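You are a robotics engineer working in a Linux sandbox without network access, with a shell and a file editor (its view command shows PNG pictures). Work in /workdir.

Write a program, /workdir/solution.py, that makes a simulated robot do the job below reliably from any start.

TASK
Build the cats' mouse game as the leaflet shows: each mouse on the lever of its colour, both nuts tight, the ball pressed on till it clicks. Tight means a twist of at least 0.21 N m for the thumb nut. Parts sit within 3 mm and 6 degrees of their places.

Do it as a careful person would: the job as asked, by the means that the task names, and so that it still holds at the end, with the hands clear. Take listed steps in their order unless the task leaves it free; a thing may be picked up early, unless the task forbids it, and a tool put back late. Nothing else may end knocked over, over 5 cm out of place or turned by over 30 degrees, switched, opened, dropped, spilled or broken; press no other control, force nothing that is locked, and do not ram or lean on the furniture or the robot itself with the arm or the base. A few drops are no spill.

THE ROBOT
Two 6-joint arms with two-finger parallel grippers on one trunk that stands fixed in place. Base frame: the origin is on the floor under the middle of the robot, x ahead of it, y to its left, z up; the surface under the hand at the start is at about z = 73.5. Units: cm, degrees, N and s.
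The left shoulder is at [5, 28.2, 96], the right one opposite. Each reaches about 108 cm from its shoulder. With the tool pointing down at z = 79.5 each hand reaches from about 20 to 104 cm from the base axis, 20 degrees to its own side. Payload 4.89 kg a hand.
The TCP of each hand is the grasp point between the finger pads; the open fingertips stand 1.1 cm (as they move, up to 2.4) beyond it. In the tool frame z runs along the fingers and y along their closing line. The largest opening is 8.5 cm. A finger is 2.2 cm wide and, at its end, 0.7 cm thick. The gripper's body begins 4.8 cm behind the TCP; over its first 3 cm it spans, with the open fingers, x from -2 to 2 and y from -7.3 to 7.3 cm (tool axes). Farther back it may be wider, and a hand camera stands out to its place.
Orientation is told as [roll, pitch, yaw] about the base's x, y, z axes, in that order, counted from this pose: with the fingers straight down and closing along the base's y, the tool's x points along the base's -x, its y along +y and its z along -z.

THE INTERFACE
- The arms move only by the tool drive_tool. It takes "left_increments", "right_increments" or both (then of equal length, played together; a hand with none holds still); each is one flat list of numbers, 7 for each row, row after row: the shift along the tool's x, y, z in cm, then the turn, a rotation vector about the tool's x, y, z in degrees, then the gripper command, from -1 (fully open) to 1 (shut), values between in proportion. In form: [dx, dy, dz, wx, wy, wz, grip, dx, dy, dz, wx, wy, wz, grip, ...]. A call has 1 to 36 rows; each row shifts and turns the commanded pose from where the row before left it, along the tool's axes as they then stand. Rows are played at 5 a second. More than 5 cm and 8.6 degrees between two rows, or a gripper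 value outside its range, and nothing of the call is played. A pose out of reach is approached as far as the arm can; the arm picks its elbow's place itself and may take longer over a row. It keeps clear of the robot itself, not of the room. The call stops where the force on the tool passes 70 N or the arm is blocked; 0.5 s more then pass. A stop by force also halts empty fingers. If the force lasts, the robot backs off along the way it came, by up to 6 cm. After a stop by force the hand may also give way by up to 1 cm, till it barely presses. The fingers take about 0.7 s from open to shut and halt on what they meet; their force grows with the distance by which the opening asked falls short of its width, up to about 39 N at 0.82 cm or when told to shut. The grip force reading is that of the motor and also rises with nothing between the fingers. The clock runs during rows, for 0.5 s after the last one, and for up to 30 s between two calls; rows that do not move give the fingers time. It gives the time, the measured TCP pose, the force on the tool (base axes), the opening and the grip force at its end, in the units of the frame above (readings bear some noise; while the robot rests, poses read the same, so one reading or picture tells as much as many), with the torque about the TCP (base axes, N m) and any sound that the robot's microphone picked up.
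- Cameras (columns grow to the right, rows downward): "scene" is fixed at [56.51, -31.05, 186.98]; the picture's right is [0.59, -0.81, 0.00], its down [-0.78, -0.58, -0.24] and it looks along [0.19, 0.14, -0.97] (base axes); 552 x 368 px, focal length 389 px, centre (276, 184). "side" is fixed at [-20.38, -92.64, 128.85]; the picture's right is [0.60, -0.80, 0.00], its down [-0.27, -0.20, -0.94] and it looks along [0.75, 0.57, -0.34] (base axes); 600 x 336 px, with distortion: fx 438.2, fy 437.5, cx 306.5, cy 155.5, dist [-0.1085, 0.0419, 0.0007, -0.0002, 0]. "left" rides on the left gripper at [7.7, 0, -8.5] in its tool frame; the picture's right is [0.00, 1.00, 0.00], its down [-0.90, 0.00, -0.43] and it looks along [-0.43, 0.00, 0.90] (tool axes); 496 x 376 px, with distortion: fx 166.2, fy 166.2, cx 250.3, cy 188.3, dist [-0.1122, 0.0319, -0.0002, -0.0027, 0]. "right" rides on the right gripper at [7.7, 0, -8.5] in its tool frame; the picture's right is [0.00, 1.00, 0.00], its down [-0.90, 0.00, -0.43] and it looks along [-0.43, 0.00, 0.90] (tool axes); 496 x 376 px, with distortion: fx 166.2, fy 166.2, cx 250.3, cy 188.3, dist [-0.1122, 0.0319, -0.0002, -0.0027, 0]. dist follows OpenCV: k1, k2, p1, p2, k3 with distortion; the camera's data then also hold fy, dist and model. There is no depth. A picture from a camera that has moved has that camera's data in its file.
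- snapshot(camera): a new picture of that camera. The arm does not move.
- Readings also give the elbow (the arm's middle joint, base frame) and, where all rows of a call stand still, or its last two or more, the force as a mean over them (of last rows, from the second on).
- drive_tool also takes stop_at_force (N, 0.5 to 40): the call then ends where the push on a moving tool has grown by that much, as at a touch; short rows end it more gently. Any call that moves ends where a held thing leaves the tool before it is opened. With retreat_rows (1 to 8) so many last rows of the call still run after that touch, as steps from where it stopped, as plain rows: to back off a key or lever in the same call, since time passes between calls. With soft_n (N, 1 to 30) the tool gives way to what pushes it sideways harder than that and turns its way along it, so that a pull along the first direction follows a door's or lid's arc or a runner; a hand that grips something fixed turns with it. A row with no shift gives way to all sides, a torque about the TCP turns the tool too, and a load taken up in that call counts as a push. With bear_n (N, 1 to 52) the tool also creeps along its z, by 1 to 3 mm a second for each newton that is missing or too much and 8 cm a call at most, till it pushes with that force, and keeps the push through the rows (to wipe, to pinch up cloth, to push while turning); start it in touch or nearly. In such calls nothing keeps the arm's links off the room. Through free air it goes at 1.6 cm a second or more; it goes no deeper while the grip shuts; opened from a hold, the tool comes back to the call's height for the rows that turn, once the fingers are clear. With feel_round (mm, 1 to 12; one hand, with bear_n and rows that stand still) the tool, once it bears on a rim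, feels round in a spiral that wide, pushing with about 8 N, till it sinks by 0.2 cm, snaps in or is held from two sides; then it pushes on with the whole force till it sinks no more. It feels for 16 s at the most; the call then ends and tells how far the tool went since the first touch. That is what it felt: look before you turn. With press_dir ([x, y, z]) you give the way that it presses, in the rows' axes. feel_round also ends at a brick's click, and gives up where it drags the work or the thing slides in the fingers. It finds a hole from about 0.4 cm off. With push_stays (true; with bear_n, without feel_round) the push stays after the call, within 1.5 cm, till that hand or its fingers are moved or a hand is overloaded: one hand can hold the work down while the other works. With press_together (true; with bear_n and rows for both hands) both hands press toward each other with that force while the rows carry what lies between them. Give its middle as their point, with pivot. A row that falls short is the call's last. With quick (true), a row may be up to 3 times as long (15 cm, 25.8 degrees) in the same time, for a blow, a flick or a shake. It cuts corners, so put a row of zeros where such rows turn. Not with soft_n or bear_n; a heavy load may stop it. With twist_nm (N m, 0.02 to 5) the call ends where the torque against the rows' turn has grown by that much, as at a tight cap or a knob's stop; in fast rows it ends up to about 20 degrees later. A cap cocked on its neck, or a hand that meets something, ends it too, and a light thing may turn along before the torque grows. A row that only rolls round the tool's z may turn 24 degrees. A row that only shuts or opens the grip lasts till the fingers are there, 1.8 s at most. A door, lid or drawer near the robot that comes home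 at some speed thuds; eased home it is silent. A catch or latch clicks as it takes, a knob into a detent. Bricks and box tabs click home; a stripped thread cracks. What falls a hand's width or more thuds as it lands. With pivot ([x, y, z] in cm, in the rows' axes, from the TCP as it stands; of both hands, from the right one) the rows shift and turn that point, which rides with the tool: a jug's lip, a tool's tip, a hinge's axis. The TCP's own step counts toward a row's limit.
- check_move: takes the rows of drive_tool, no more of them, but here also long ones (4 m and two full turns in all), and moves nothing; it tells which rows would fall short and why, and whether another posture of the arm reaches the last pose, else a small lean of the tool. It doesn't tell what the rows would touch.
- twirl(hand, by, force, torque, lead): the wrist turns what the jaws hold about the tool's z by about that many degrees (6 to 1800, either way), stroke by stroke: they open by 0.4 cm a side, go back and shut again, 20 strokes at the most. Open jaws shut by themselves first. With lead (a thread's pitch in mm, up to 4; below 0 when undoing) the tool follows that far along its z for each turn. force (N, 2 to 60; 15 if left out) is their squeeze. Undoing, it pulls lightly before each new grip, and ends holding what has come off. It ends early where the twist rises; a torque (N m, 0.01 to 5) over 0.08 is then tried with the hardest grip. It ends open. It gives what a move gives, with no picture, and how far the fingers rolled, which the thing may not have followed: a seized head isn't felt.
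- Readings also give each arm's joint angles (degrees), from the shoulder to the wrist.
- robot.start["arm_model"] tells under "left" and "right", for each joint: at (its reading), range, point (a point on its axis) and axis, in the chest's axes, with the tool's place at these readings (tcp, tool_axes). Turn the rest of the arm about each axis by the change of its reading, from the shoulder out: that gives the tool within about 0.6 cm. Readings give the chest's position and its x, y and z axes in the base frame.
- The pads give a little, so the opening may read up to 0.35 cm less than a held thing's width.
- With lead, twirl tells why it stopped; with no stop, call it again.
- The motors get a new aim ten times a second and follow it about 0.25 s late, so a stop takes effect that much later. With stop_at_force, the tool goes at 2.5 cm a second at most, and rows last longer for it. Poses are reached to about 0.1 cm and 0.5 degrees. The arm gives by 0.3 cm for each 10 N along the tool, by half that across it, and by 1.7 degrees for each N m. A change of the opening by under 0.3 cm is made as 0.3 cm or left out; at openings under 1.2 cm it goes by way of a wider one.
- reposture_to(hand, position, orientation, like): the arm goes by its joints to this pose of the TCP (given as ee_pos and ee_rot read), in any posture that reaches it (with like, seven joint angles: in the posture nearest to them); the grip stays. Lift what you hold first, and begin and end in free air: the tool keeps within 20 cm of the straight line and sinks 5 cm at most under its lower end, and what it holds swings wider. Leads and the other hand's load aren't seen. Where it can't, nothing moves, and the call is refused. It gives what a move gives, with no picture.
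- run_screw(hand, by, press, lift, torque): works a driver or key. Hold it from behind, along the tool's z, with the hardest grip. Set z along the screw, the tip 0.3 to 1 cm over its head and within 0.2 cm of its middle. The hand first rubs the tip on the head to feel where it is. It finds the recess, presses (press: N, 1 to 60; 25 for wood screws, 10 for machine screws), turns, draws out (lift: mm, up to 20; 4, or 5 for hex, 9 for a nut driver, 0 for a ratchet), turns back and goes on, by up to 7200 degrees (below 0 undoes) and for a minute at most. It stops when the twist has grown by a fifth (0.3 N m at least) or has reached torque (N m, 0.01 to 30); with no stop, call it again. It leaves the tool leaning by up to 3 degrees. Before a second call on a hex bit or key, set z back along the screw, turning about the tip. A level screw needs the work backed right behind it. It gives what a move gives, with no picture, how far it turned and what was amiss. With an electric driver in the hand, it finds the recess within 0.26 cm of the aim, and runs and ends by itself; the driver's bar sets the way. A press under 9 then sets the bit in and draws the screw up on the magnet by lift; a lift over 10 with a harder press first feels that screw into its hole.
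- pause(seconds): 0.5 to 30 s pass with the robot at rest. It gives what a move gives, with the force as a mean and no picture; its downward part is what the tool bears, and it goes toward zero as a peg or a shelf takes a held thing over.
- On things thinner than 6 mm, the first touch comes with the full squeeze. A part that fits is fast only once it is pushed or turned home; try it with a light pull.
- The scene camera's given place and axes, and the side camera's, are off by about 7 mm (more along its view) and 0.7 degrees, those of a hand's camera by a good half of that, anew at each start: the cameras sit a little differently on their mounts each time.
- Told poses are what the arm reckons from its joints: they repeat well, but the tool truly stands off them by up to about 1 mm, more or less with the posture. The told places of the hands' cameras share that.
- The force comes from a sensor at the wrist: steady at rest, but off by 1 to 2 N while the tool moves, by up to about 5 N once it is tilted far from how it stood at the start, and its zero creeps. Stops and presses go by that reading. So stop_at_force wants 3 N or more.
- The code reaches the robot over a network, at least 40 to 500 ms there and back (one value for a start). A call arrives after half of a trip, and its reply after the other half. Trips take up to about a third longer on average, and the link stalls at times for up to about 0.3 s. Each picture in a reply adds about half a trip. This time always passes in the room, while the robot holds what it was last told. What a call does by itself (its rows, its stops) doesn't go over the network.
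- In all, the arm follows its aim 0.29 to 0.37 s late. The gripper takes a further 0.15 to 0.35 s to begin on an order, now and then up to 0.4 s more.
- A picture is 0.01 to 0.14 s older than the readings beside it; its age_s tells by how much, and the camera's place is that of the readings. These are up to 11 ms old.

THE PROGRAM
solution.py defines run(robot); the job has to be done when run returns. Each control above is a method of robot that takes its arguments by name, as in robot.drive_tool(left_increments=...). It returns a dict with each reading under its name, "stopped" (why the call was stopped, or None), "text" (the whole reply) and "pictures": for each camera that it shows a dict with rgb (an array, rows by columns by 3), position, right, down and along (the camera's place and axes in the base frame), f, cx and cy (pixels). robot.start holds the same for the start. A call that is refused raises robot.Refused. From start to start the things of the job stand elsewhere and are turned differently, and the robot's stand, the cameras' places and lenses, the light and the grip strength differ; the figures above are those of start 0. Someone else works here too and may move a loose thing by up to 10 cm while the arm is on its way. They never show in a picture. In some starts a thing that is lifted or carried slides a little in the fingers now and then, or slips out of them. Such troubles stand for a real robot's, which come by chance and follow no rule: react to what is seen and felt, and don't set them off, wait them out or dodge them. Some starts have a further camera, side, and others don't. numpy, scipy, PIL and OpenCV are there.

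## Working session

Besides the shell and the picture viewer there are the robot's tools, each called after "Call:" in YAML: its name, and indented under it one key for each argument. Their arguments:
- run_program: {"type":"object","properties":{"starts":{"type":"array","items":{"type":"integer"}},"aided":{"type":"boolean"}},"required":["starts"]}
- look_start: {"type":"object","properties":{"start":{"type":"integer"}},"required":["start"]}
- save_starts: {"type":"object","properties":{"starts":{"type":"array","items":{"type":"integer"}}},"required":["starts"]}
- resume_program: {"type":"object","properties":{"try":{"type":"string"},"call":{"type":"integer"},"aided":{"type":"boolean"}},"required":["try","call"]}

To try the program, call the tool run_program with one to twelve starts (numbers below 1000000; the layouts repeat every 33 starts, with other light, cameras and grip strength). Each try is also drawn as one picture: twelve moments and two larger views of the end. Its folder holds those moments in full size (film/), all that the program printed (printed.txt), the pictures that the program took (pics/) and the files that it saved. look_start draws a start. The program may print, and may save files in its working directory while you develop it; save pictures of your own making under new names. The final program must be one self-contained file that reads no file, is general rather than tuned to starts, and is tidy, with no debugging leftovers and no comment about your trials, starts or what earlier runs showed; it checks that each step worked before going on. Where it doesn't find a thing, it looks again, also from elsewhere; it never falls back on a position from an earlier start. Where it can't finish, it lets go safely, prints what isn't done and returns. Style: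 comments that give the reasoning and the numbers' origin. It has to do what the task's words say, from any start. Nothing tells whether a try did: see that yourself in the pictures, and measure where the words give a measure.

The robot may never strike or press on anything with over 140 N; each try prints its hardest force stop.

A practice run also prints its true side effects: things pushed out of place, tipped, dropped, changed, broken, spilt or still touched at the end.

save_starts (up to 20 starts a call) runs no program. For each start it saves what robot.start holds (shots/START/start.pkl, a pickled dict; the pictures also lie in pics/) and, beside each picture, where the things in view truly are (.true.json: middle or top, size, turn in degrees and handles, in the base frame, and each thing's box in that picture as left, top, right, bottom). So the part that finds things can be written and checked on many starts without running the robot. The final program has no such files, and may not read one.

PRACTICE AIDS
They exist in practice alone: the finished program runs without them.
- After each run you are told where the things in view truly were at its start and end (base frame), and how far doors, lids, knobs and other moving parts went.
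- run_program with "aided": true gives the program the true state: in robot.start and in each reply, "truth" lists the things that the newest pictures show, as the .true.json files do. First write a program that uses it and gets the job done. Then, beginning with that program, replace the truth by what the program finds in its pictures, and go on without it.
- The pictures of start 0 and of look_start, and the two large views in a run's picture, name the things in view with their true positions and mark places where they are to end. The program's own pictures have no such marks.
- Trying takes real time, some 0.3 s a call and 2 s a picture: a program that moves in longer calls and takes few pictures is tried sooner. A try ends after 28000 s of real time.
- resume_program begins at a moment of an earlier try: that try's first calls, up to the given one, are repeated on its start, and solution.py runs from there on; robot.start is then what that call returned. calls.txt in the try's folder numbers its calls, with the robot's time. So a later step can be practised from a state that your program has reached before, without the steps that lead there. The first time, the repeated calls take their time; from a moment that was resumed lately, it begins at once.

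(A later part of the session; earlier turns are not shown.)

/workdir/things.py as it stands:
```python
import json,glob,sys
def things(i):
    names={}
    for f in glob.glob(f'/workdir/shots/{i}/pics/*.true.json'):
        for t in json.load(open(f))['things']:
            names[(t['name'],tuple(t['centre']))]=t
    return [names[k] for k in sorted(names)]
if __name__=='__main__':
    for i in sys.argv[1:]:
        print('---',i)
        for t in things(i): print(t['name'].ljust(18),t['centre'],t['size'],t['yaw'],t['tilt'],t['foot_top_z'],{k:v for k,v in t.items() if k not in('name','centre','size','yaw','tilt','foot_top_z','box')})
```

View /workdir/tmp/sheet0.png

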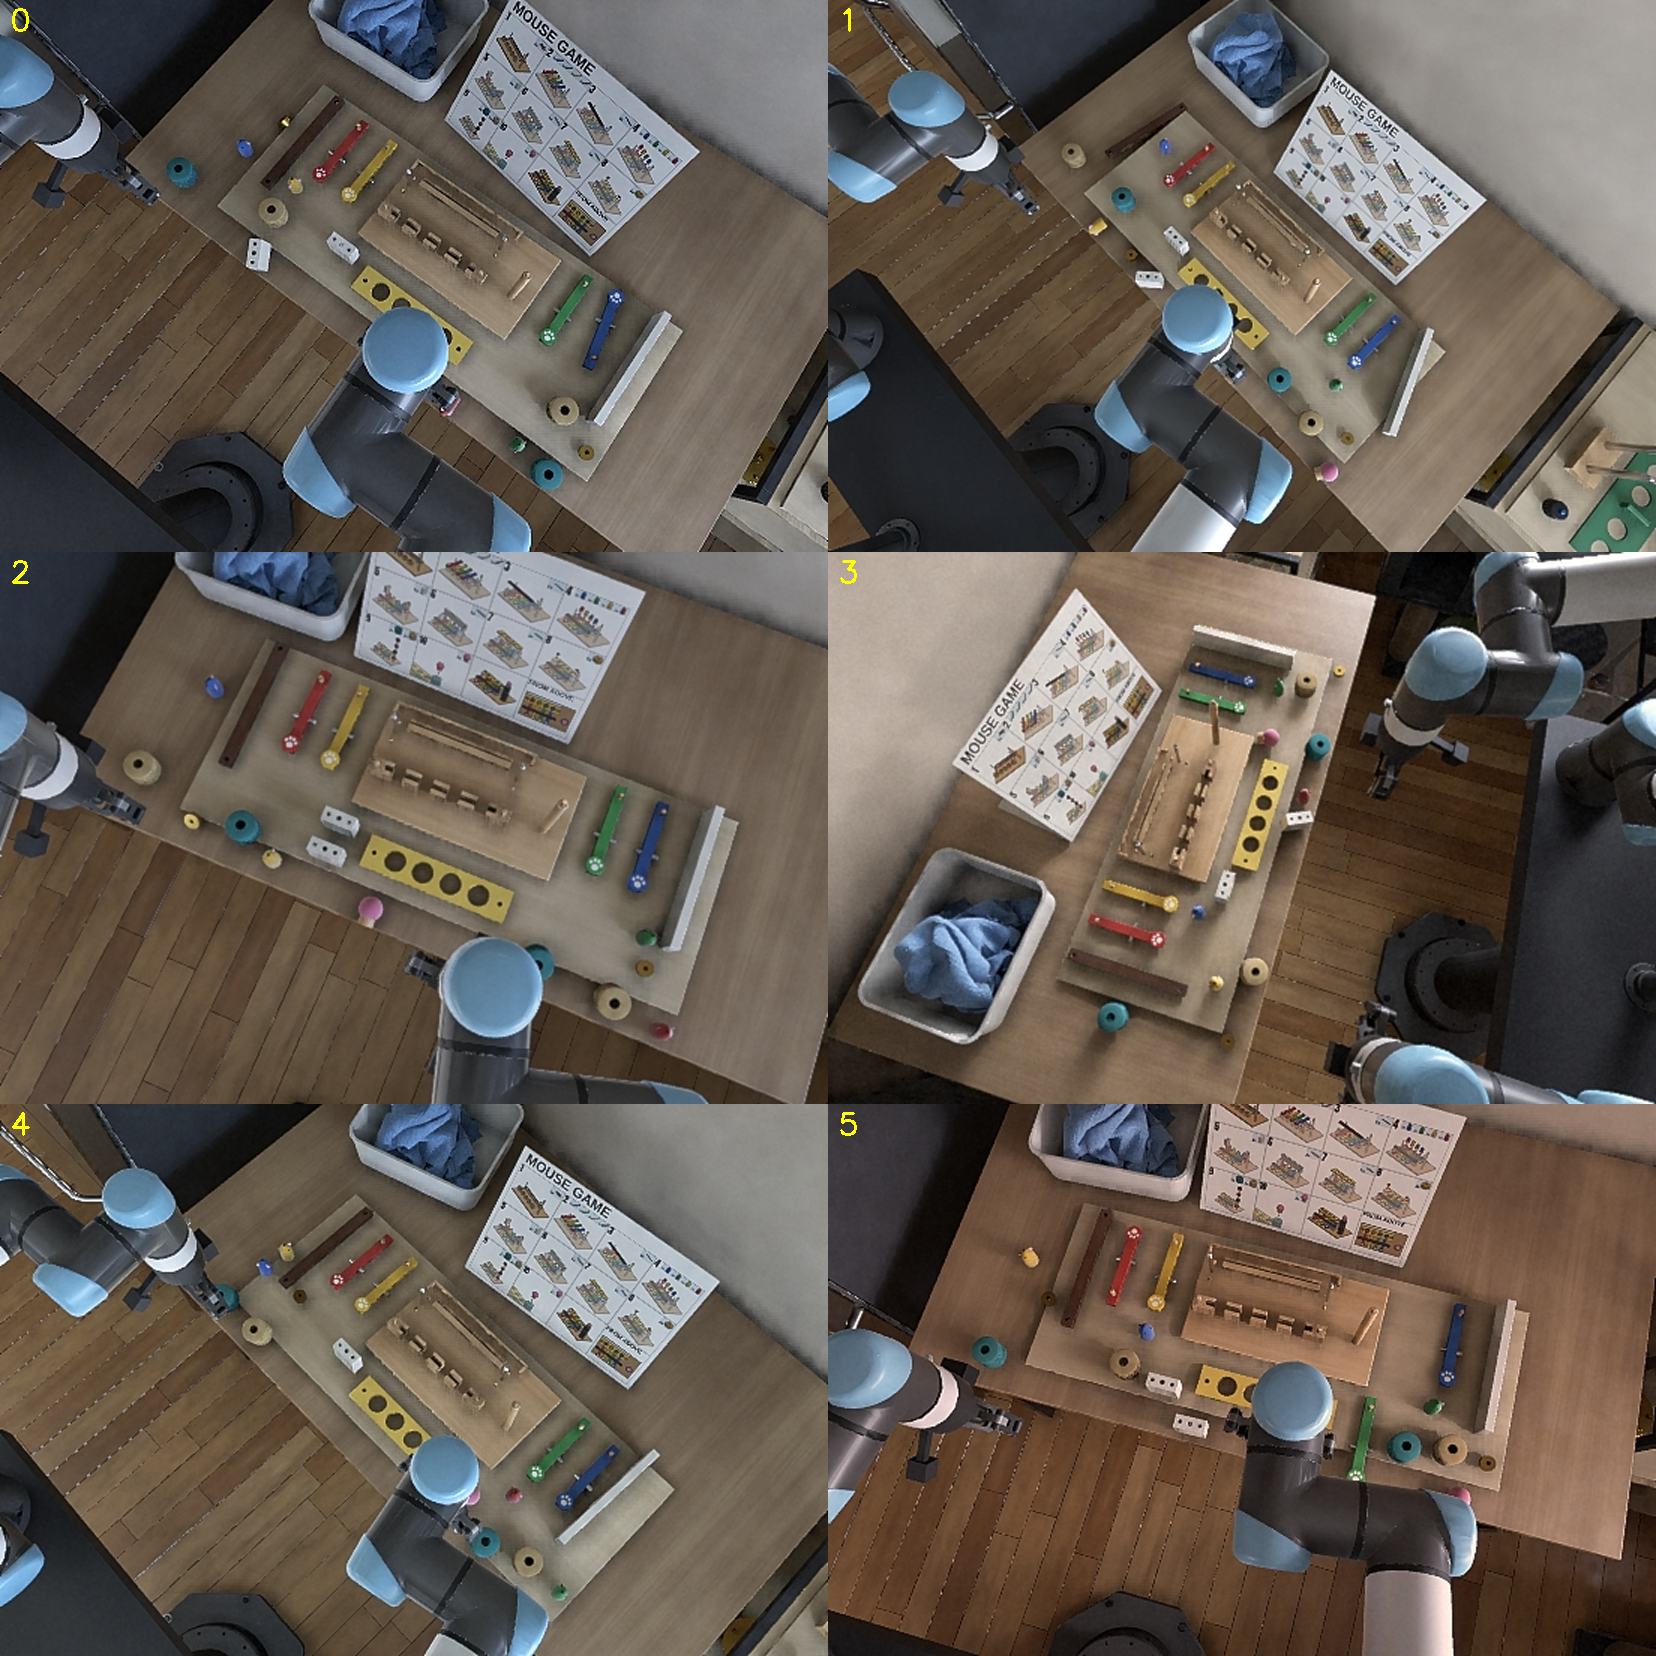

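```bash
cd /workdir && python3 - <<'E'
from things import things
import numpy as np, pickle
from collections import defaultdict
D=defaultdict(list)
for i in range(33):
    T=things(i)
    b=[t for t in T if t['name']=='beech base'][0]
    s=pickle.load(open(f'shots/{i}/start.pkl','rb'))
    print(i,b['centre'],b['yaw'],list(s['pictures']),s['left_ee_pos'],s['right_ee_pos'],np.round(s['pictures']['scene']['position']),round(s['pictures']['scene']['f']),round(s['pictures']['left']['f']),len(T))
    for t in T:
        if t is b: continue
        D[t['name']].append((i,round(t['centre'][0]-b['centre'][0],1),round(t['centre'][1]-b['centre'][1],1),t['centre'][2],int(t['yaw']),t['tilt']))
from collections import Counter
for n,v in D.items():
    c=Counter(x[1:] for x in v)
    top=[k for k,m in c.items() if m>2]
    print(n,'nominal',[(k,c[k]) for k in top])
    print('   ',' '.join(f'{x[0]}:({x[1]},{x[2]},{x[3]}|{x[4]},{x[5]})' for x in v if x[1:] not in top))
E
```

```text
0 [88.7, -18.0, 83.8] -90.0 ['scene', 'right', 'left', 'side'] [58.8, 24.51, 105.6] [60.88, -26.27, 106.99] [ 57. -31. 187.] 389 166 16
1 [88.7, -8.0, 83.8] -90.0 ['scene', 'right', 'left', 'side'] [55.16, 28.37, 103.9] [61.15, -19.05, 106.1] [ 57. -29. 187.] 323 166 16
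2 [93.7, -3.0, 83.8] -90.0 ['scene', 'right', 'left', 'side'] [65.08, 39.55, 102.34] [61.28, -12.37, 105.76] [ 58.  -6. 189.] 460 166 16
3 [88.7, -13.0, 83.8] -90.0 ['scene', 'right', 'left', 'side'] [48.76, 27.68, 109.95] [53.69, -16.18, 105.6] [ 67.  25. 182.] 345 166 16
4 [88.7, 2.0, 83.8] -90.0 ['scene', 'right', 'left', 'side'] [59.43, 33.77, 108.73] [63.25, -15.92, 106.42] [ 51. -25. 215.] 495 166 16
5 [88.7, -18.0, 83.8] -90.0 ['scene', 'right', 'left', 'side'] [53.02, 18.23, 101.91] [60.99, -22.3, 100.69] [ 48. -21. 187.] 409 166 16
6 [88.7, -18.0, 83.8] -90.0 ['scene', 'right', 'left', 'side'] [55.84, 23.74, 101.07] [65.82, -28.14, 105.44] [112.  -1. 186.] 478 166 16
7 [88.7, -18.0, 83.8] -90.0 ['scene', 'right', 'left', 'side'] [66.32, 20.58, 104.73] [52.98, -18.47, 104.3] [ 47. -25. 184.] 472 166 16
8 [88.7, -18.0, 83.8] -90.0 ['scene', 'right', 'left', 'side'] [70.21, 30.7, 99.33] [67.33, -34.11, 106.09] [ 57. -34. 189.] 448 166 16
9 [88.7, -3.0, 83.8] -90.0 ['scene', 'right', 'left', 'side'] [51.16, 30.77, 103.98] [54.42, -13.49, 101.06] [ 49.  -8. 185.] 457 166 16
10 [88.7, -18.0, 83.8] -90.0 ['scene', 'right', 'left', 'side'] [63.99, 19.91, 102.32] [65.89, -29.77, 99.14] [ 65.  14. 185.] 353 166 16
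11 [88.7, -13.0, 83.8] -90.0 ['scene', 'right', 'left', 'side'] [60.41, 31.49, 107.77] [52.34, -19.95, 107.46] [ 48.  -5. 186.] 484 166 16
12 [93.7, 2.0, 83.8] -90.0 ['scene', 'right', 'left', 'side'] [55.28, 37.03, 109.26] [55.38, -8.41, 105.25] [ 52.  14. 187.] 490 166 16
13 [88.7, -13.0, 83.8] -90.0 ['scene', 'right', 'left', 'side'] [51.5, 22.12, 108.6] [62.52, -31.34, 101.33] [ 60.  15. 183.] 353 166 16
14 [93.7, -8.0, 83.8] -90.0 ['scene', 'right', 'left', 'side'] [57.05, 25.51, 103.05] [65.1, -23.59, 102.84] [ 64. -17. 188.] 390 166 16
15 [88.7, -8.0, 83.8] -90.0 ['scene', 'right', 'left', 'side'] [62.35, 33.25, 105.75] [64.61, -25.79, 99.59] [ 62. -20. 187.] 429 166 16
16 [88.7, 2.0, 83.8] -90.0 ['scene', 'right', 'left', 'side'] [55.37, 29.76, 103.3] [55.42, -8.4, 105.72] [ 89.   3. 191.] 447 166 16
17 [93.7, -18.0, 83.8] -90.0 ['scene', 'right', 'left', 'side'] [51.7, 21.68, 108.97] [60.95, -28.69, 104.28] [ 66.  -7. 190.] 473 166 16
18 [88.7, -13.0, 83.8] -90.0 ['scene', 'right', 'left', 'side'] [58.45, 23.49, 98.98] [63.72, -17.3, 103.59] [ 54. -25. 184.] 395 166 16
19 [88.7, -8.0, 83.8] -90.0 ['scene', 'right', 'left', 'side'] [62.88, 25.56, 104.86] [64.24, -20.37, 106.05] [ 59.  -5. 184.] 423 166 16
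20 [88.7, -18.0, 83.8] -90.0 ['scene', 'right', 'left', 'side'] [70.09, 27.25, 103.21] [57.26, -21.96, 100.07] [ 57. -24. 184.] 435 166 16
21 [88.7, -8.0, 83.8] -90.0 ['scene', 'right', 'left', 'side'] [67.78, 28.25, 105.25] [51.46, -22.16, 108.55] [ 57. -16. 189.] 435 166 16
22 [88.7, -18.0, 83.8] -90.0 ['scene', 'right', 'left', 'side'] [66.79, 29.71, 105.67] [52.44, -19.81, 104.72] [ 54. -10. 189.] 489 166 16
23 [88.7, -8.0, 83.8] -90.0 ['scene', 'right', 'left', 'side'] [61.34, 33.15, 102.35] [62.82, -25.21, 101.46] [ 60. -10. 190.] 480 166 16
24 [88.7, -8.0, 83.8] -90.0 ['scene', 'right', 'left', 'side'] [53.46, 29.32, 104.04] [54.21, -14.28, 104.1] [ 63.  -1. 185.] 450 166 16
25 [88.7, -3.0, 83.8] -90.0 ['scene', 'right', 'left', 'side'] [61.0, 38.06, 108.98] [66.41, -19.99, 99.51] [ 93. -15. 222.] 470 166 16
26 [88.7, 2.0, 83.8] -90.0 ['scene', 'right', 'left', 'side'] [64.13, 37.98, 103.65] [55.66, -6.68, 107.76] [ 56.  -6. 188.] 462 166 16
27 [88.7, -8.0, 83.8] -90.0 ['scene', 'right', 'left', 'side'] [57.11, 32.57, 99.84] [68.52, -22.14, 101.97] [ 95. -20. 189.] 346 166 16
28 [88.7, 2.0, 83.8] -90.0 ['scene', 'right', 'left', 'side'] [67.11, 37.6, 103.34] [58.7, -17.57, 104.05] [ 60. -15. 186.] 370 166 16
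29 [93.7, -8.0, 83.8] -90.0 ['scene', 'right', 'left', 'side'] [61.57, 29.36, 103.57] [54.59, -23.65, 98.89] [ 52. -20. 185.] 489 166 16
30 [93.7, -3.0, 83.8] -90.0 ['scene', 'right', 'left', 'side'] [71.21, 35.03, 102.71] [54.93, -11.04, 106.31] [ 53.   1. 186.] 471 166 16
31 [93.7, 2.0, 83.8] -90.0 ['scene', 'right', 'left', 'side'] [49.51, 39.35, 99.2] [57.95, -14.55, 106.8] [ 56.  23. 185.] 445 166 16
32 [88.7, -8.0, 83.8] -90.0 ['scene', 'right', 'left', 'side'] [59.27, 32.87, 103.42] [59.03, -13.96, 105.14] [ 52.   7. 187.] 491 166 16
back wall nominal [((-0.7, -39.5, 77.1, 0, 0), 20)]
    1:(0.6,-42.7,77.1|21,0) 4:(1.3,-36.7,77.1|-3,0) 8:(8.7,-42.5,77.1|-30,0) 10:(2.4,-42.6,77.1|-165,0) 14:(9.7,-38.3,77.1|7,0) 15:(7.7,-40.3,77.1|-13,0) 17:(1.3,-38.1,77.1|10,0) 19:(3.9,-41.9,77.1|-23,0) 21:(-0.6,-41.4,77.1|-178,0) 23:(6.6,-39.4,77.1|11,0) 24:(-8.0,-42.0,77.1|-7,0) 25:(0.5,-41.7,77.1|19,0) 28:(-2.8,-40.9,77.1|3,0)
beige sisal drum nominal [((-17.7, 26.0, 76.4, -90, 0), 15)]
    0:(-16.7,33.8,76.4|-180,0) 1:(-17.5,54.3,75.5|-177,0) 2:(-18.2,53.6,75.5|-163,0) 3:(-24.7,32.1,76.0|171,11) 4:(-23.6,34.8,76.1|-158,15) 6:(-24.0,51.1,75.5|-87,0) 7:(-20.1,37.5,76.4|-9,0) 8:(-8.9,45.7,76.3|90,20) 14:(-17.9,51.9,75.5|83,0) 17:(-20.9,53.2,75.5|156,0) 23:(-12.1,49.1,75.5|-89,0) 25:(-17.5,33.5,76.4|-105,0) 26:(1.0,46.4,76.1|112,15) 27:(-19.2,52.3,75.5|129,0) 28:(-8.8,46.8,76.0|166,13) 29:(-2.4,55.0,75.5|174,0) 30:(-20.1,48.7,75.5|-72,0) 32:(-7.8,33.0,76.4|-179,0)
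blue lever nominal [((2.3, -31.8, 75.7, -90, 0), 26)]
    0:(3.3,-32.1,75.7|102,0) 7:(6.8,-31.9,75.7|82,0) 9:(6.5,-33.7,75.7|-96,0) 12:(4.0,-30.4,75.7|-92,0) 13:(8.9,-32.3,75.7|98,0) 21:(4.8,-33.2,75.7|-107,0) 24:(3.8,-31.5,75.7|-85,0)
blue mouse nominal [((-10.5, 24.3, 76.6, -90, 0), 8)]
    0:(-9.1,48.4,75.7|-68,0) 1:(1.1,39.7,76.6|-133,0) 2:(0.2,49.1,75.7|-136,0) 4:(-13.2,44.6,76.6|126,0) 6:(-24.7,23.3,75.7|-120,0) 7:(-11.7,44.9,76.6|-96,0) 9:(-2.6,54.5,75.7|-82,0) 10:(-9.5,35.9,76.6|-14,0) 11:(-24.1,38.3,75.7|130,0) 12:(-23.5,25.7,75.7|-53,0) 13:(-24.2,29.1,75.7|-49,0) 15:(-9.2,31.9,76.6|58,0) 16:(-2.7,52.2,75.7|-106,0) 18:(-18.1,49.1,74.8|-174,96) 19:(-4.4,44.5,76.6|5,0) 20:(-7.4,50.2,75.7|128,0) 21:(2.1,48.0,75.7|178,0) 22:(-26.4,38.8,74.8|93,92) 23:(-17.2,55.3,75.7|-54,0) 24:(-6.5,44.1,76.6|15,0) 25:(-24.5,44.2,75.7|90,0) 29:(-15.6,51.5,75.7|-125,0) 30:(-24.4,32.8,75.7|16,0) 31:(-5.2,44.5,76.6|-2,0) 32:(-11.7,49.2,75.7|102,0)
cheese lid nominal [((-16.6, -0.6, 75.0, -90, 0), 33)]
    
green lever nominal [((2.3, -24.3, 75.7, -90, 0), 30)]
    5:(-19.9,-19.5,75.7|-89,0) 17:(0.0,-23.9,75.7|-108,0) 30:(-10.9,-24.7,75.7|85,0)
green mouse nominal [((-10.5, -30.3, 76.6, -90, 0), 9)]
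    0:(-24.4,-30.7,75.7|166,0) 1:(-11.4,-32.2,76.6|-129,0) 2:(-12.5,-36.0,76.6|-95,0) 3:(-11.7,-31.9,76.6|-94,0) 4:(-17.4,-42.3,76.6|-119,0) 7:(-10.1,-34.0,76.6|-73,0) 8:(-11.5,-33.6,76.6|178,0) 9:(-24.3,-39.6,75.7|21,0) 11:(-12.4,-33.5,76.6|-121,0) 12:(-18.9,-42.8,76.6|0,0) 13:(-6.8,-34.3,76.6|-137,0) 14:(-25.8,-31.9,74.8|89,96) 15:(-12.0,-32.3,76.6|-171,0) 16:(-24.4,-34.4,75.7|179,0) 17:(-24.0,-32.5,75.7|-20,0) 18:(-15.5,-34.2,76.6|78,0) 19:(-13.1,-41.1,76.6|-121,0) 20:(-14.4,-34.4,76.6|147,0) 21:(-12.0,-33.0,76.6|-102,0) 24:(-23.8,-31.7,75.7|-87,0) 25:(-16.0,-31.6,76.6|152,0) 26:(-9.4,-31.8,76.6|-138,0) 27:(-26.0,-42.1,74.8|89,94) 31:(-12.5,-33.7,76.6|97,0)
keeper bar nominal [((-0.7, 39.5, 75.0, 0, 0), 24)]
    1:(1.4,47.7,74.1|-7,0) 2:(0.1,41.1,75.0|1,0) 6:(-6.4,48.7,74.8|-98,3) 8:(-8.3,39.1,75.0|-179,0) 10:(-9.9,42.8,75.0|-10,0) 12:(0.1,44.4,75.0|-7,0) 14:(-0.4,44.8,75.0|-21,0) 21:(-2.0,41.4,75.0|-179,0) 22:(-4.4,47.6,74.8|41,4)
red lever nominal [((2.3, 31.8, 75.7, -90, 0), 28)]
    5:(1.4,32.7,75.7|90,0) 9:(2.7,46.7,75.4|-103,12) 18:(0.7,44.5,75.7|90,0) 27:(-2.8,33.2,75.7|-98,0) 32:(1.4,48.6,74.8|96,0)
red mouse nominal []
    0:(-26.2,-16.4,74.8|-85,92) 1:(-25.5,-13.4,75.7|62,0) 2:(-25.6,-43.1,75.7|-65,0) 3:(-24.6,-7.3,75.7|-164,0) 4:(-10.5,-24.3,76.6|-90,0) 5:(-24.9,-4.4,75.7|-157,0) 6:(-26.0,-12.0,75.7|-22,0) 7:(-17.5,-18.3,76.6|19,0) 8:(-10.5,-21.4,76.6|-171,0) 9:(-26.3,-0.6,74.8|-86,92) 10:(-24.6,-25.0,75.7|-118,0) 11:(-10.4,-20.7,76.6|8,0) 12:(-9.4,-21.8,76.6|124,0) 13:(-9.2,-24.5,76.6|144,0) 14:(-25.5,-13.9,75.7|-7,0) 15:(-24.3,-9.2,75.7|-14,0) 16:(-26.5,-45.2,75.7|11,0) 17:(-24.6,-12.8,75.7|-152,0) 18:(-24.9,-7.8,75.7|-157,0) 19:(-19.6,-24.6,76.6|-76,0) 20:(-26.1,-10.5,74.8|96,92) 21:(-26.0,-43.2,75.7|47,0) 22:(-25.8,-28.4,74.8|91,92) 23:(-19.5,-29.5,76.6|113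,0) 24:(-26.4,-40.9,75.7|45,0) 25:(-25.2,-8.7,75.7|35,0) 26:(-23.2,-46.1,75.7|144,0) 27:(-12.6,-21.3,76.6|-2,0) 28:(-26.1,-37.0,75.7|-99,0) 29:(-14.2,-17.6,76.6|-146,0) 30:(-26.0,-8.3,74.8|-93,96) 31:(-25.4,-7.1,75.7|-33,0) 32:(-26.3,-35.5,75.7|61,0)
side block nominal [((-14.3, 17.8, 77.1, 0, 0), 17), ((-19.8, 17.8, 77.1, 0, 0), 8)]
    0:(-25.2,30.3,76.7|120,9) 1:(-25.3,15.3,76.2|42,0) 3:(-24.5,-0.6,76.8|-62,11) 4:(-27.3,-14.9,74.7|-165,90) 5:(-25.6,11.1,76.2|-178,0) 6:(-24.7,-5.6,76.2|7,0) 7:(-25.3,-5.8,76.2|92,0) 8:(-25.3,13.2,76.2|-124,0) 8:(-25.2,36.2,76.2|-4,0) 9:(-27.2,22.1,74.7|-173,90) 10:(-27.9,19.0,74.7|-13,90) 10:(-24.9,30.8,76.2|176,0) 11:(-24.8,17.5,76.2|-11,0) 11:(-24.7,0.1,76.7|61,10) 12:(-24.6,17.4,76.2|-161,0) 14:(-24.7,1.1,76.7|-129,11) 15:(-25.1,43.7,76.2|-37,0) 16:(-25.5,17.7,76.2|-21,0) 16:(-24.5,-0.9,76.8|61,11) 17:(-25.2,4.3,76.2|-44,0) 18:(-26.5,8.1,76.2|-171,0) 18:(-26.0,20.2,76.2|163,0) 19:(-25.2,-4.1,76.2|-45,0) 19:(-25.0,4.2,76.2|144,0) 20:(-25.8,15.1,76.2|-18,0) 20:(-24.3,0.8,76.8|105,11) 21:(-26.1,17.8,76.2|10,0) 21:(-25.9,5.4,76.2|161,0) 22:(-24.8,16.5,76.2|-172,0) 24:(-25.9,16.4,76.2|-14,0) 25:(-24.8,0.4,76.7|-74,10) 26:(-24.9,19.8,76.2|169,0) 27:(-24.6,20.5,76.7|-48,11) 28:(-25.7,23.2,76.2|29,0) 29:(-25.8,1.5,76.2|-6,0) 29:(-25.2,21.8,76.2|-178,0) 30:(-25.8,21.1,76.2|31,0) 30:(-23.7,6.1,76.2|176,0) 31:(-24.7,9.2,76.7|-106,10) 32:(-25.6,-4.0,76.2|-32,0) 32:(-24.5,22.0,76.2|-2,0)
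teal sisal drum nominal [((-17.7, -26.0, 76.4, -90, 0), 4)]
    0:(-25.5,-37.9,75.5|96,0) 1:(-19.8,-22.5,76.4|127,0) 2:(-23.2,-20.8,76.2|-133,18) 3:(-24.5,-19.6,76.0|-21,12) 4:(-20.8,-26.6,76.4|94,0) 5:(-19.3,-26.6,76.4|-118,0) 6:(-22.1,-20.0,76.4|11,0) 7:(-16.8,-28.3,76.4|-103,0) 8:(-24.1,-22.9,76.0|-32,13) 9:(-23.7,-25.3,76.1|-103,15) 10:(-25.3,-2.7,75.5|157,0) 12:(-25.2,-17.3,75.5|91,0) 13:(-25.0,-11.7,75.5|40,0) 14:(-25.0,-40.6,75.5|-15,0) 15:(-24.5,-18.1,76.0|144,12) 16:(-24.9,-15.7,75.5|159,0) 17:(-24.3,-24.0,76.0|126,12) 19:(-25.8,-14.5,75.5|-71,0) 20:(-25.6,-18.6,75.5|-74,0) 22:(-24.1,-9.1,76.0|98,13) 23:(-23.5,-20.7,76.1|148,16) 25:(-23.6,-24.7,76.1|6,15) 26:(-20.6,-25.6,76.4|-105,0) 27:(-25.3,-7.4,75.5|96,0) 28:(-21.5,-19.9,76.4|-77,0) 29:(-20.4,-27.3,76.4|106,0) 30:(-24.7,-17.4,76.0|-66,11) 31:(-20.4,-24.9,76.4|-111,0) 32:(-25.3,-23.5,75.5|55,0)
yellow lever nominal [((2.3, 24.3, 75.7, -90, 0), 32)]
    21:(-10.0,51.7,74.8|-104,0)
yellow mouse nominal []
    0:(-9.4,34.4,76.6|163,0) 1:(-25.8,35.2,74.8|-91,95) 2:(-24.1,26.3,75.7|-158,0) 3:(-18.3,36.4,76.6|-116,0) 4:(-7.7,44.1,76.6|-17,0) 5:(-1.7,51.2,75.7|-46,0) 6:(-0.1,49.1,75.7|34,0) 7:(-10.3,50.6,75.7|-175,0) 8:(-14.0,32.3,76.6|-157,0) 9:(-19.6,50.0,75.7|-99,0) 10:(-14.4,34.1,76.6|-163,0) 11:(-8.0,47.5,75.7|-147,0) 12:(-15.7,35.3,76.6|-146,0) 13:(-22.1,50.6,75.7|10,0) 14:(-24.8,24.7,75.7|147,0) 15:(0.2,49.1,74.8|5,92) 16:(-16.2,41.3,76.6|81,0) 17:(-18.4,42.2,76.6|11,0) 18:(-10.7,47.8,75.4|178,74) 19:(-12.4,44.4,76.6|130,0) 20:(-10.0,32.9,76.6|156,0) 21:(-10.5,30.3,76.6|-90,0) 22:(-10.5,30.3,76.6|-90,0) 23:(-20.8,42.1,76.6|-122,0) 24:(-24.2,26.8,75.7|136,0) 25:(-9.9,49.1,74.8|-9,92) 26:(-11.2,44.5,76.6|-172,0) 27:(-24.6,38.5,75.7|5,0) 28:(1.9,52.8,75.7|-168,0) 29:(-16.4,42.6,76.6|-114,0) 30:(-2.9,44.8,76.6|168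,0) 31:(-24.3,22.9,75.7|-82,0) 32:(-17.1,53.6,75.7|143,0)
```

```bash
cd /workdir && cat > geo.py <<'E'
import numpy as np, cv2
def K(c): return np.array([[c['f'],0,c['cx']],[0,c.get('fy',c['f']),c['cy']],[0,0,1.]])
def Rc(c): return np.array([c['right'],c['down'],c['along']],float).T
def ray(c,uv):
    uv=np.array(uv,float).reshape(-1,1,2)
    n=cv2.undistortPointsIter(uv,K(c),np.array(c.get('dist',[0]*5),float),None,None,(3,50,1e-9)).reshape(-1,2)
    d=np.c_[n,np.ones(len(n))]@Rc(c).T
    return d/np.linalg.norm(d,axis=1)[:,None]
def proj(c,P):
    P=np.array(P,float).reshape(-1,3)
    q=(P-np.array(c['position']))@Rc(c)
    return cv2.projectPoints(q,np.zeros(3),np.zeros(3),K(c),np.array(c.get('dist',[0]*5),float))[0].reshape(-1,2)
def onz(c,uv,z):
    d=ray(c,uv); p=np.array(c['position'])
    return p+d*((z-p[2])/d[:,2])[:,None]
def tri(obs):
    A=np.zeros((3,3));b=np.zeros(3)
    for c,uv in obs:
        d=ray(c,uv)[0];M=np.eye(3)-np.outer(d,d);A+=M;b+=M@np.array(c['position'])
    return np.linalg.solve(A,b)
E
python3 - <<'E'
from geo import *
import pickle
s=pickle.load(open('shots/0/start.pkl','rb'))['pictures']
sc=lambda x,y:(90+x/4,y/4); sd=lambda x,y:(170+x/5,60+y/5)
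for a,b in [((828,320),(720,442)),((1215,680),(1168,600)),((1505,403),(1338,178)),((1000,-5),(862,90))]:
    print(tri([(s['scene'],sc(*a)),(s['side'],sd(*b))]))
E
```

```text
[109.56455807   0.83433563  74.39558314]
[102.83679227 -39.96761131  73.93567867]
[117.68095208 -42.8357033   99.64940324]
[123.14999658  -2.09962644 100.15265603]
```

```bash
cd /workdir && cat > mini.py <<'E'
import numpy as np, pickle
from scipy.spatial.transform import Rotation as Rot
R0=np.diag([-1.,1,-1])
def R_of(rpy): return Rot.from_euler('xyz',rpy,degrees=True).as_matrix()@R0
class Bot:
    def __init__(s,robot):
        s.r=robot; s.last=robot.start; s.grip={'left':-1,'right':-1}; s.log=[]
    def pose(s,h): return np.array(s.last[h+'_ee_pos']),R_of(s.last[h+'_ee_rot'])
    def rows(s,h,p,R,step=3.,astep=7.,start=None):
        p0,Ra=start or s.pose(h)
        rv=Rot.from_matrix(Ra.T@R).as_rotvec(degrees=True)
        n=max(1,int(np.ceil(np.linalg.norm(p-p0)/step)),int(np.ceil(np.linalg.norm(rv)/astep)))
        out=[]
        for i in range(n):
            Ri=Ra@Rot.from_rotvec(rv*i/n,degrees=True).as_matrix()
            out.append([*(Ri.T@(p-p0)/n),*(rv/n),s.grip[h]])
        return out
    def play(s,h,rows,**k):
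        for i in range(0,len(rows),36):
            s.last=s.r.drive_tool(**{h+'_increments':[float(x) for r in rows[i:i+36] for x in r]},**k)
            if s.last['stopped']: print('STOP',s.last['stopped']); break
        return s.last
    def go(s,h,p,R,step=3.,astep=7.,**k):
        p=np.array(p,float)
        s.play(h,s.rows(h,p,R,step,astep),**k)
        q,Q=s.pose(h)
        print(h,'t',s.last['time'],'err',np.round(q-p,2),round(np.degrees(Rot.from_matrix(Q.T@R).magnitude()),2),list(s.last.get('pictures',{})))
    def snap(s,c):
        r=s.r.snapshot(camera=c); s.log.append((c,r)); return r['pictures'][c]
    def save(s): pickle.dump(s.log,open('log.pkl','wb'))
E
cat mini.py > solution.py; cat >> solution.py <<'E'
def run(robot):
    b=Bot(robot)
    A=np.array([109.56,0.83,74.3]);B=np.array([102.84,-39.97,74.0]);C=np.array([117.68,-42.8,99.65]);D=np.array([123.15,-2.1,100.15])
    u=(B+C-A-D)/2; v=(A+B-C-D)/2
    n=np.cross(u,v); n/=np.linalg.norm(n)   # into the leaflet
    if n[0]<0:n=-n
    print(n)
    R=R_of([0,-30,-9])
    b.go('right',[75,-20,112],R)
    print(b.last['text'])
    for row,(vv,d) in enumerate([(0.25,15),(0.5,15),(0.72,17)]):
        cols=[0.125,0.375,0.625,0.875]
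        for uu in (cols if row%2==0 else cols[::-1]):
            P=D+u*uu+v*(vv+0.06)
            cam=P-n*d
            if row==2: cam=cam+[2,0,3]
            tcp=cam-R@np.array([7.7,0,-8.5])
            b.go('right',tcp,R)
            b.snap('right')
    print(b.last['text'])
    b.save()
E
```

```text
(no output)
```

Call:
run_program:
  starts: [0]

```text
start 0: the program ran to its end; ended at 24 s after 25 calls; force stops 0; side effects: none; picture: runs/003_start0/film.png
truly, at the start (base frame, cm): beech base middle [88.7, -18.0, 83.8], turned -90.0 degrees; red lever middle [91.0, 13.8, 75.7], turned -90.0 degrees; red mouse middle [62.5, -34.4, 74.8], turned -85.0 degrees; yellow lever middle [91.0, 6.3, 75.7], turned -90.0 degrees; yellow mouse middle [79.3, 16.4, 76.6], turned 163.0 degrees; green lever middle [91.0, -42.3, 75.7], turned -90.0 degrees; green mouse middle [64.3, -48.7, 75.7], turned 166.0 degrees; blue lever middle [92.0, -50.1, 75.7], turned 102.0 degrees; blue mouse middle [79.6, 30.4, 75.7], turned -68.0 degrees; keeper bar middle [88.0, 21.5, 75.0], turned 0.0 degrees; back wall middle [88.0, -57.5, 77.1], turned 0.0 degrees; side block middle [63.5, 12.3, 76.7], turned 120.0 degrees; side block middle [74.4, -0.2, 77.1], turned 0.0 degrees; cheese lid middle [72.1, -18.6, 75.0], turned -90.0 degrees; beige sisal drum middle [72.0, 15.8, 76.4], turned -180.0 degrees; teal sisal drum middle [63.2, -55.9, 75.5], turned 96.0 degrees
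truly, at the end (base frame, cm): beech base middle [88.7, -18.0, 83.8], turned -90.0 degrees; red lever middle [91.0, 13.8, 75.7], turned -90.0 degrees; red mouse middle [62.5, -34.4, 74.8], turned -85.0 degrees; yellow lever middle [91.0, 6.3, 75.7], turned -90.0 degrees; yellow mouse middle [79.3, 16.4, 76.6], turned 163.0 degrees; green lever middle [91.0, -42.3, 75.7], turned -90.0 degrees; green mouse middle [64.3, -48.7, 75.7], turned 166.0 degrees; blue lever middle [92.0, -50.1, 75.7], turned 102.0 degrees; blue mouse middle [79.6, 30.4, 75.7], turned -68.0 degrees; keeper bar middle [88.0, 21.5, 75.0], turned 0.0 degrees; back wall middle [88.0, -57.5, 77.1], turned 0.0 degrees; side block middle [63.5, 12.3, 76.7], turned 120.0 degrees; side block middle [74.4, -0.2, 77.1], turned 0.0 degrees; cheese lid middle [72.1, -18.6, 75.0], turned -90.0 degrees; beige sisal drum middle [72.0, 15.8, 76.4], turned -180.0 degrees; teal sisal drum middle [63.2, -55.9, 75.5], turned 96.0 degrees
[ 0.86273554 -0.12422847 -0.49015781]
right t 2.0 err [0.03 0.01 0.04] 0.3 []
time: 2.0
left_ee_pos: [58.8, 24.51, 105.61]
left_ee_rot: [0.0, -0.1, 0.0]
left_ft_force: [0.2, 0.0, 0.2]
left_moment: [0.0, 0.01, 0.02]
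left_width: 8.51
left_gripper_force: 0.0
left_joint angles: [4.4, 7.7, 0.0, 94.6, 102.3, 90.0, 4.3]
left_elbow: [11.6, 40.91, 138.09]
right_ee_pos: [75.03, -19.99, 112.04]
right_ee_rot: [0.0, -29.7, -9.0]
right_ft_force: [0.7, 0.4, 0.7]
right_moment: [-0.02, 0.11, 0.0]
right_width: 8.51
right_gripper_force: 0.1
right_joint angles: [10.2, 18.3, 0.0, 83.5, 130.2, 99.4, 16.8]
right_elbow: [19.01, -38.9, 136.29]
right joints allow a turn about the tool's z of: [150.0, -190.0]
chest position: [-0.01, -0.01, 95.99]
chest axes: [[1.0, 0.0, 0.0], [0.0, 1.0, 0.0], [0.0, 0.0, 1.0]]
right t 5.1 err [-15.39  -5.27   6.05] 0.48 []
right t 6.5 err [-13.76   4.74   6.08] 0.57 []
right t 7.9 err [-11.76  14.16   5.86] 0.79 []
right t 9.9 err [-7.35 17.    4.11] 0.79 []
right t 12.5 err [ 0.05 -0.   -0.  ] 0.32 []
right t 14.1 err [-1.11 -6.74 -0.08] 0.32 []
right t 15.5 err [ -2.65 -16.03  -0.16] 0.41 []
right t 16.9 err [ -4.23 -25.3   -0.22] 0.75 []
right t 18.3 err [ -1.46 -25.25   1.31] 0.79 []
right t 19.7 err [ -0.16 -13.35   1.25] 0.88 []
right t 21.3 err [-0.02 -0.05 -0.05] 0.41 []
right t 23.3 err [ 0.04 -0.02  0.08] 0.32 []
time: 23.3
left_ee_pos: [58.8, 24.52, 105.6]
left_ee_rot: [0.0, 0.0, 0.0]
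left_ft_force: [0.1, -0.6, -0.2]
left_moment: [0.07, -0.01, 0.0]
left_width: 8.51
left_gripper_force: 0.1
left_joint angles: [4.3, 7.6, 0.0, 94.6, 102.3, 90.0, 4.3]
left_elbow: [11.6, 40.91, 138.09]
right_ee_pos: [104.89, -35.13, 87.62]
right_ee_rot: [0.0, -29.7, -8.9]
right_ft_force: [0.9, 0.5, 0.3]
right_moment: [-0.03, 0.13, -0.01]
right_width: 8.51
right_gripper_force: 0.0
right_joint angles: [-3.1, 68.1, 0.0, 33.9, 131.6, 92.8, 5.0]
right_elbow: [45.41, -43.41, 111.91]
right joints allow a turn about the tool's z of: [170.0, -180.0]
chest position: [-0.02, -0.02, 95.99]
chest axes: [[1.0, -0.0001, 0.0001], [0.0001, 1.0, 0.0001], [-0.0001, -0.0001, 1.0]]
```

```bash
cd /workdir && ls -R runs/003_start0 | head -70; cat runs/003_start0/calls.txt | head -8
```

```text
runs/003_start0:
calls.txt
film
film.png
log.pkl
pics
printed.txt
solution.py

runs/003_start0/film:
00_0s.png
01_0s.png
02_5s.png
03_5s.png
04_10s.png
05_10s.png
06_16s.png
07_16s.png
08_21s.png
09_21s.png
10_24s.png
11_24s.png

runs/003_start0/pics:
000_left.json
000_left.png
000_right.json
000_right.png
000_scene.json
000_scene.png
000_side.json
000_side.png
004_right.json
004_right.png
006_right.json
006_right.png
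008_right.json
008_right.png
010_right.json
010_right.png
013_right.json
013_right.png
015_right.json
015_right.png
018_right.json
018_right.png
020_right.json
020_right.png
022_right.json
022_right.png
024_right.json
024_right.png
027_right.json
027_right.png
029_right.json
029_right.png
1 2.0 s drive_tool
2 5.1 s drive_tool
3 5.3 s snapshot
4 6.5 s drive_tool
5 6.7 s snapshot
6 7.9 s drive_tool
7 8.1 s snapshot
8 9.9 s drive_tool
```

```bash
cd /workdir && python3 - <<'E'
import pickle,cv2,numpy as np
L=pickle.load(open('runs/003_start0/log.pkl','rb'))
ims=[r['pictures'][c]['rgb'][:,:,::-1] for c,r in L]
cv2.imwrite('tmp/a.png',np.vstack([np.hstack(ims[k:k+4]) for k in (0,4,8)]))
print(L[0][1].keys())
E
```

```text
dict_keys(['stopped', 'text', 'taken', 'pictures'])
```

View /workdir/tmp/a.png

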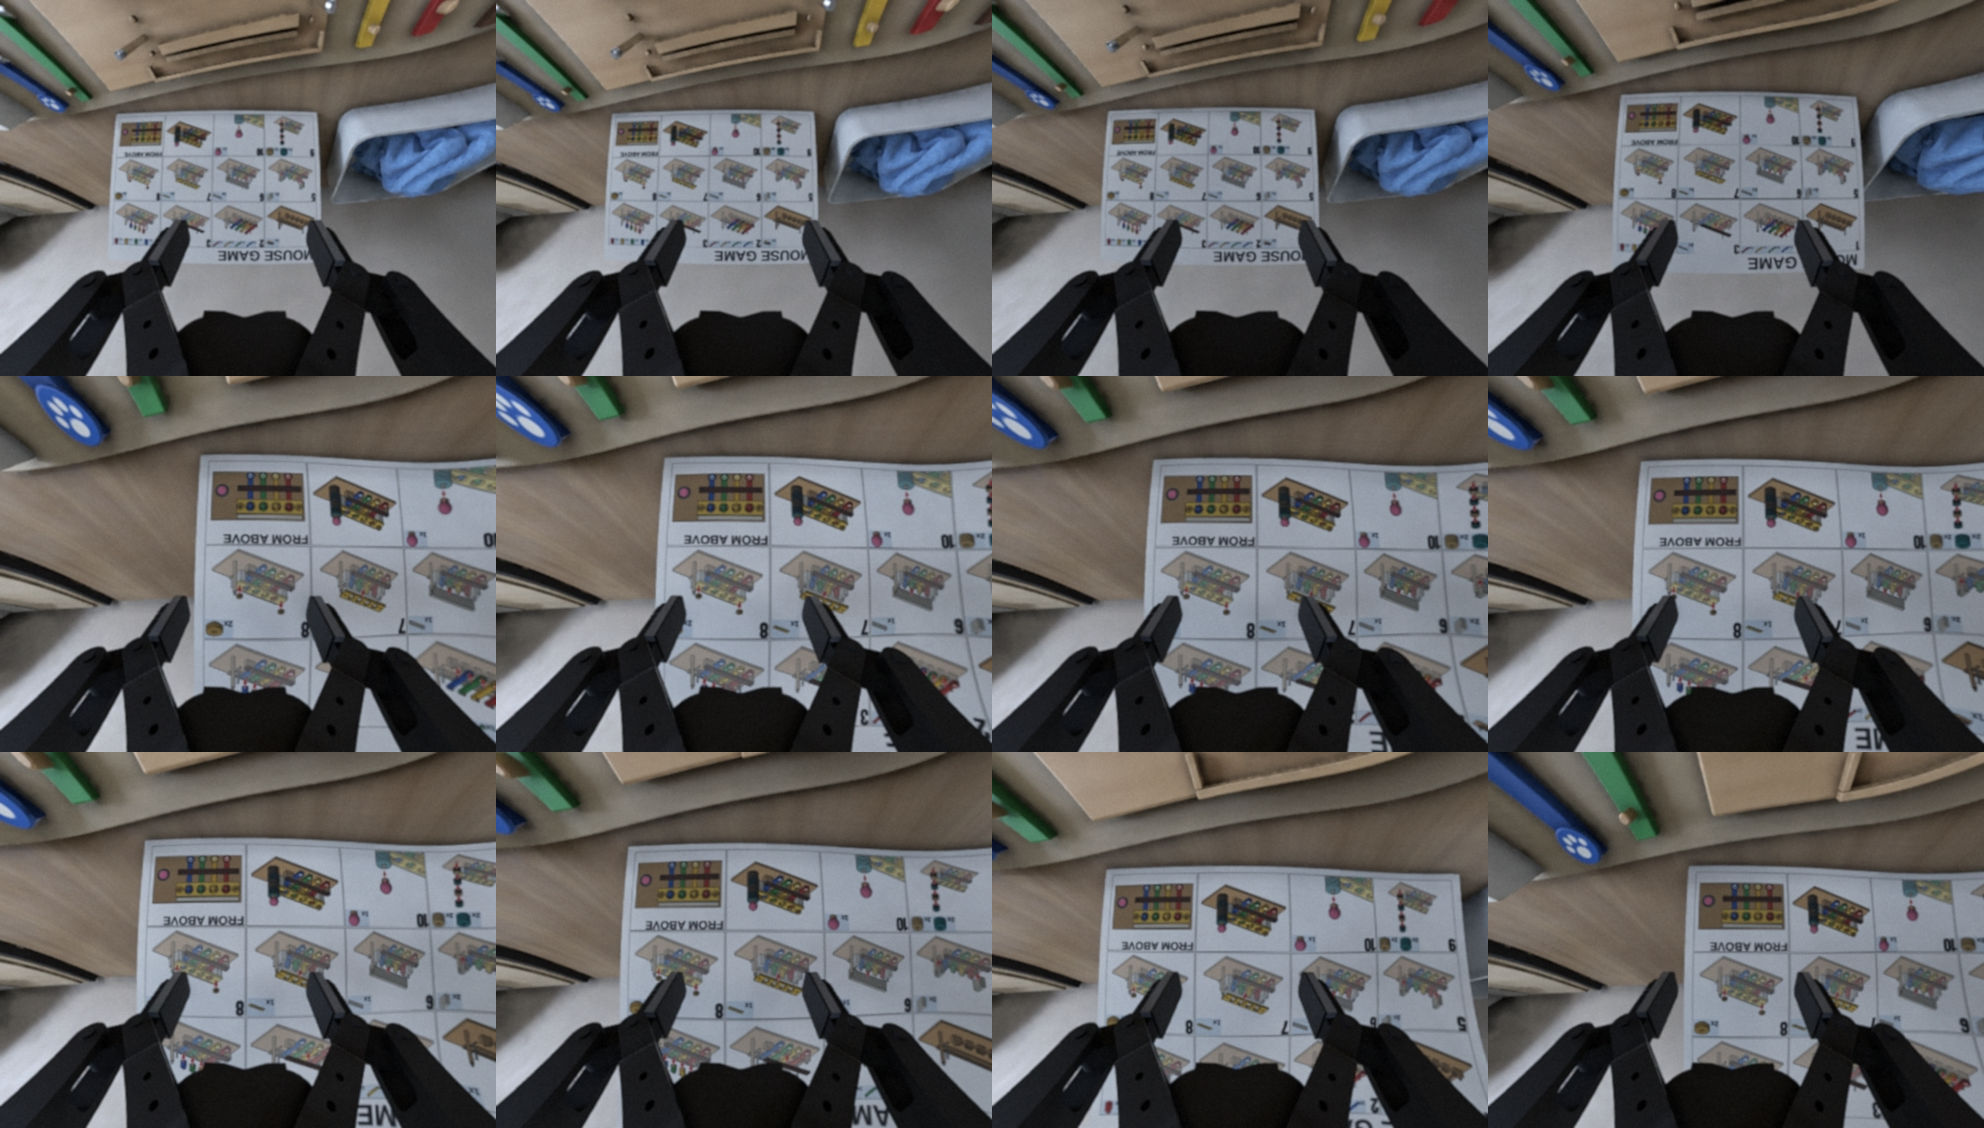

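```bash
cd /workdir && cat > kin.py <<'E'
import numpy as np
from scipy.spatial.transform import Rotation as Rot
class Kin:
    def __init__(s,start,h):
        m=start['arm_model'][h]
        s.idx=[0,1,3,4,5,6]
        s.at=np.array(m['at'])[s.idx]; s.range=np.array(m['range'])[s.idx]
        C=np.array(start['chest axes']).T; c=np.array(start['chest position'])
        s.pt=np.array(m['point'])[s.idx]@C.T+c; s.ax=np.array(m['axis'])[s.idx]@C.T
        s.ax/=np.linalg.norm(s.ax,axis=1)[:,None]
        s.tcp=C@np.array(m['tcp'])+c; s.R=C@np.array(m['tool_axes']).T
    def fk(s,q):
        R=np.eye(3);t=np.zeros(3);pts=[];axs=[]
        Rs=Rot.from_rotvec(s.ax*np.radians(q-s.at)[:,None]).as_matrix()
        for i in range(6):
            pts.append(R@s.pt[i]+t);axs.append(R@s.ax[i])
            t=t+R@(s.pt[i]-Rs[i]@s.pt[i]);R=R@Rs[i]
        return R@s.tcp+t,R@s.R,np.array(pts),np.array(axs)
    def ik(s,p,R,q):
        q=np.array(q,float)
        for it in range(40):
            P,Q,pts,axs=s.fk(q)
            e=np.r_[p-P,20*Rot.from_matrix(R@Q.T).as_rotvec()]
            if np.linalg.norm(e)<0.01: return q
            J=np.r_[np.cross(axs,P-pts).T,20*axs.T]
            dq=np.degrees(np.linalg.solve(J.T@J+0.3*np.eye(6),J.T@e))
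            q=q+dq*min(1,25/np.abs(dq).max())
            q=np.clip(q,s.range[:,0],s.range[:,1])
        return None
E
python3 - <<'E'
from kin import *
from mini import R_of
import pickle
st=pickle.load(open('shots/0/start.pkl','rb'))
k=Kin(st,'right')
print(k.fk(np.array([-3.1, 68.1,33.9,131.6,92.8,5.0]))[:2])
for pitch in (0,-15,-30,-50,-65,-80):
  for z in (76,85,100):
    out=[]
    for y in (-60,-40,-20,0,20,40):
        q=k.at.copy(); x=50;last=None
        while True:
            q2=k.ik(np.array([x,y,z]),R_of([0,pitch,0]),q)
            if q2 is None or q2[2]<6: break
            q=q2;x+=1
        out.append(x-1)
    print(pitch,z,out)
E
```

```text
(array([104.89614661, -35.17350864,  87.60141904]), array([[-8.58078706e-01,  1.53766719e-01,  4.89957290e-01],
       [ 1.33920878e-01,  9.88107219e-01, -7.55647706e-02],
       [-4.95749394e-01,  7.74341782e-04, -8.68465768e-01]]))
0 76 [96, 98, 95, 88, 74, 49]
0 85 [95, 97, 94, 87, 73, 49]
0 100 [91, 93, 90, 82, 67, 49]
-15 76 [102, 104, 101, 94, 80, 54]
-15 85 [102, 103, 101, 93, 79, 53]
-15 100 [98, 100, 97, 90, 75, 49]
-30 76 [107, 109, 106, 99, 85, 59]
-30 85 [107, 109, 106, 99, 85, 59]
-30 100 [105, 106, 104, 96, 81, 52]
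-50 76 [111, 112, 109, 102, 88, 62]
-50 85 [111, 113, 110, 103, 89, 63]
-50 100 [111, 112, 109, 102, 88, 61]
-65 76 [110, 49, 109, 101, 86, 58]
-65 85 [112, 49, 111, 103, 89, 62]
-65 100 [112, 114, 111, 103, 89, 62]
-80 76 [49, 49, 49, 98, 81, 49]
-80 85 [110, 49, 49, 101, 85, 52]
-80 100 [112, 114, 111, 103, 87, 56]
```

```bash
cd /workdir && cat mini.py kin.py > solution.py; cat >> solution.py <<'E'
def run(robot):
    b=Bot(robot)
    by=[t for t in robot.start['truth'] if t['name']=='beech base'][0]['centre'][1]
    off=np.array([0,by+18,0])
    A=np.array([109.56,0.83,74.3])+off;B=np.array([102.84,-39.97,74.0])+off;C=np.array([117.68,-42.8,99.65])+off;D=np.array([123.15,-2.1,100.15])+off
    u=(B+C-A-D)/2; v=(A+B-C-D)/2
    n=np.cross(u,v); n/=np.linalg.norm(n)
    if n[0]<0:n=-n
    h='right' if by<-10 else 'left'
    k=Kin(robot.start,h)
    cols=[0.875,0.625,0.375,0.125] if h=='right' else [0.125,0.375]
    first=True
    for vv,pitch in [(0.25,-62),(0.53,-55),(0.8,-42)]:
        for uu in cols:
            P=D+u*uu+v*vv
            yaw=np.degrees(np.arctan2(P[1]-(-42 if h=='right' else 42),P[0]-6))*0.7
            R=R_of([0,pitch,yaw])
            q=np.array(b.last[h+'_joint angles'])[k.idx]
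            best=None
            for dx in np.arange(0,30,1.):
              for dy in np.arange(-12,13,2.):
                for dz in (4,6,8,10):
                    cam=P+[-8-dx,dy,dz]
                    d=np.linalg.norm(cam-P)/((P-cam)@n/np.linalg.norm(cam-P))
                    if best and d>=best[0]: continue
                    tcp=cam-R@np.array([7.7,0,-8.5])
                    if cam[2]<88 and abs(cam[1]-(by-15))<12 and cam[0]<97: continue
                    if cam[2]<86: continue
                    if min((A-(tcp+R@[x,y,1.2]))@n for x in(-1.2,1.2) for y in(-5,5))<1.5: continue
                    q2=k.ik(tcp,R,q)
                    if q2 is None or q2[2]<10: continue
                    best=(d,tcp)
            print(uu,vv,best)
            if first: b.go(h,[85,best[1][1],110],R); first=False
            b.go(h,best[1],R)
            for j in range(4):
                b.snap(h)
                b.play(h,[[[0.23,0.1,0],[0.1,-0.27,0],[-0.17,-0.2,0],[-0.16,0.37,0]][j]+[0,0,0,-1]])
        cols=cols[::-1]
    b.save()
E
```

```text
(no output)
```

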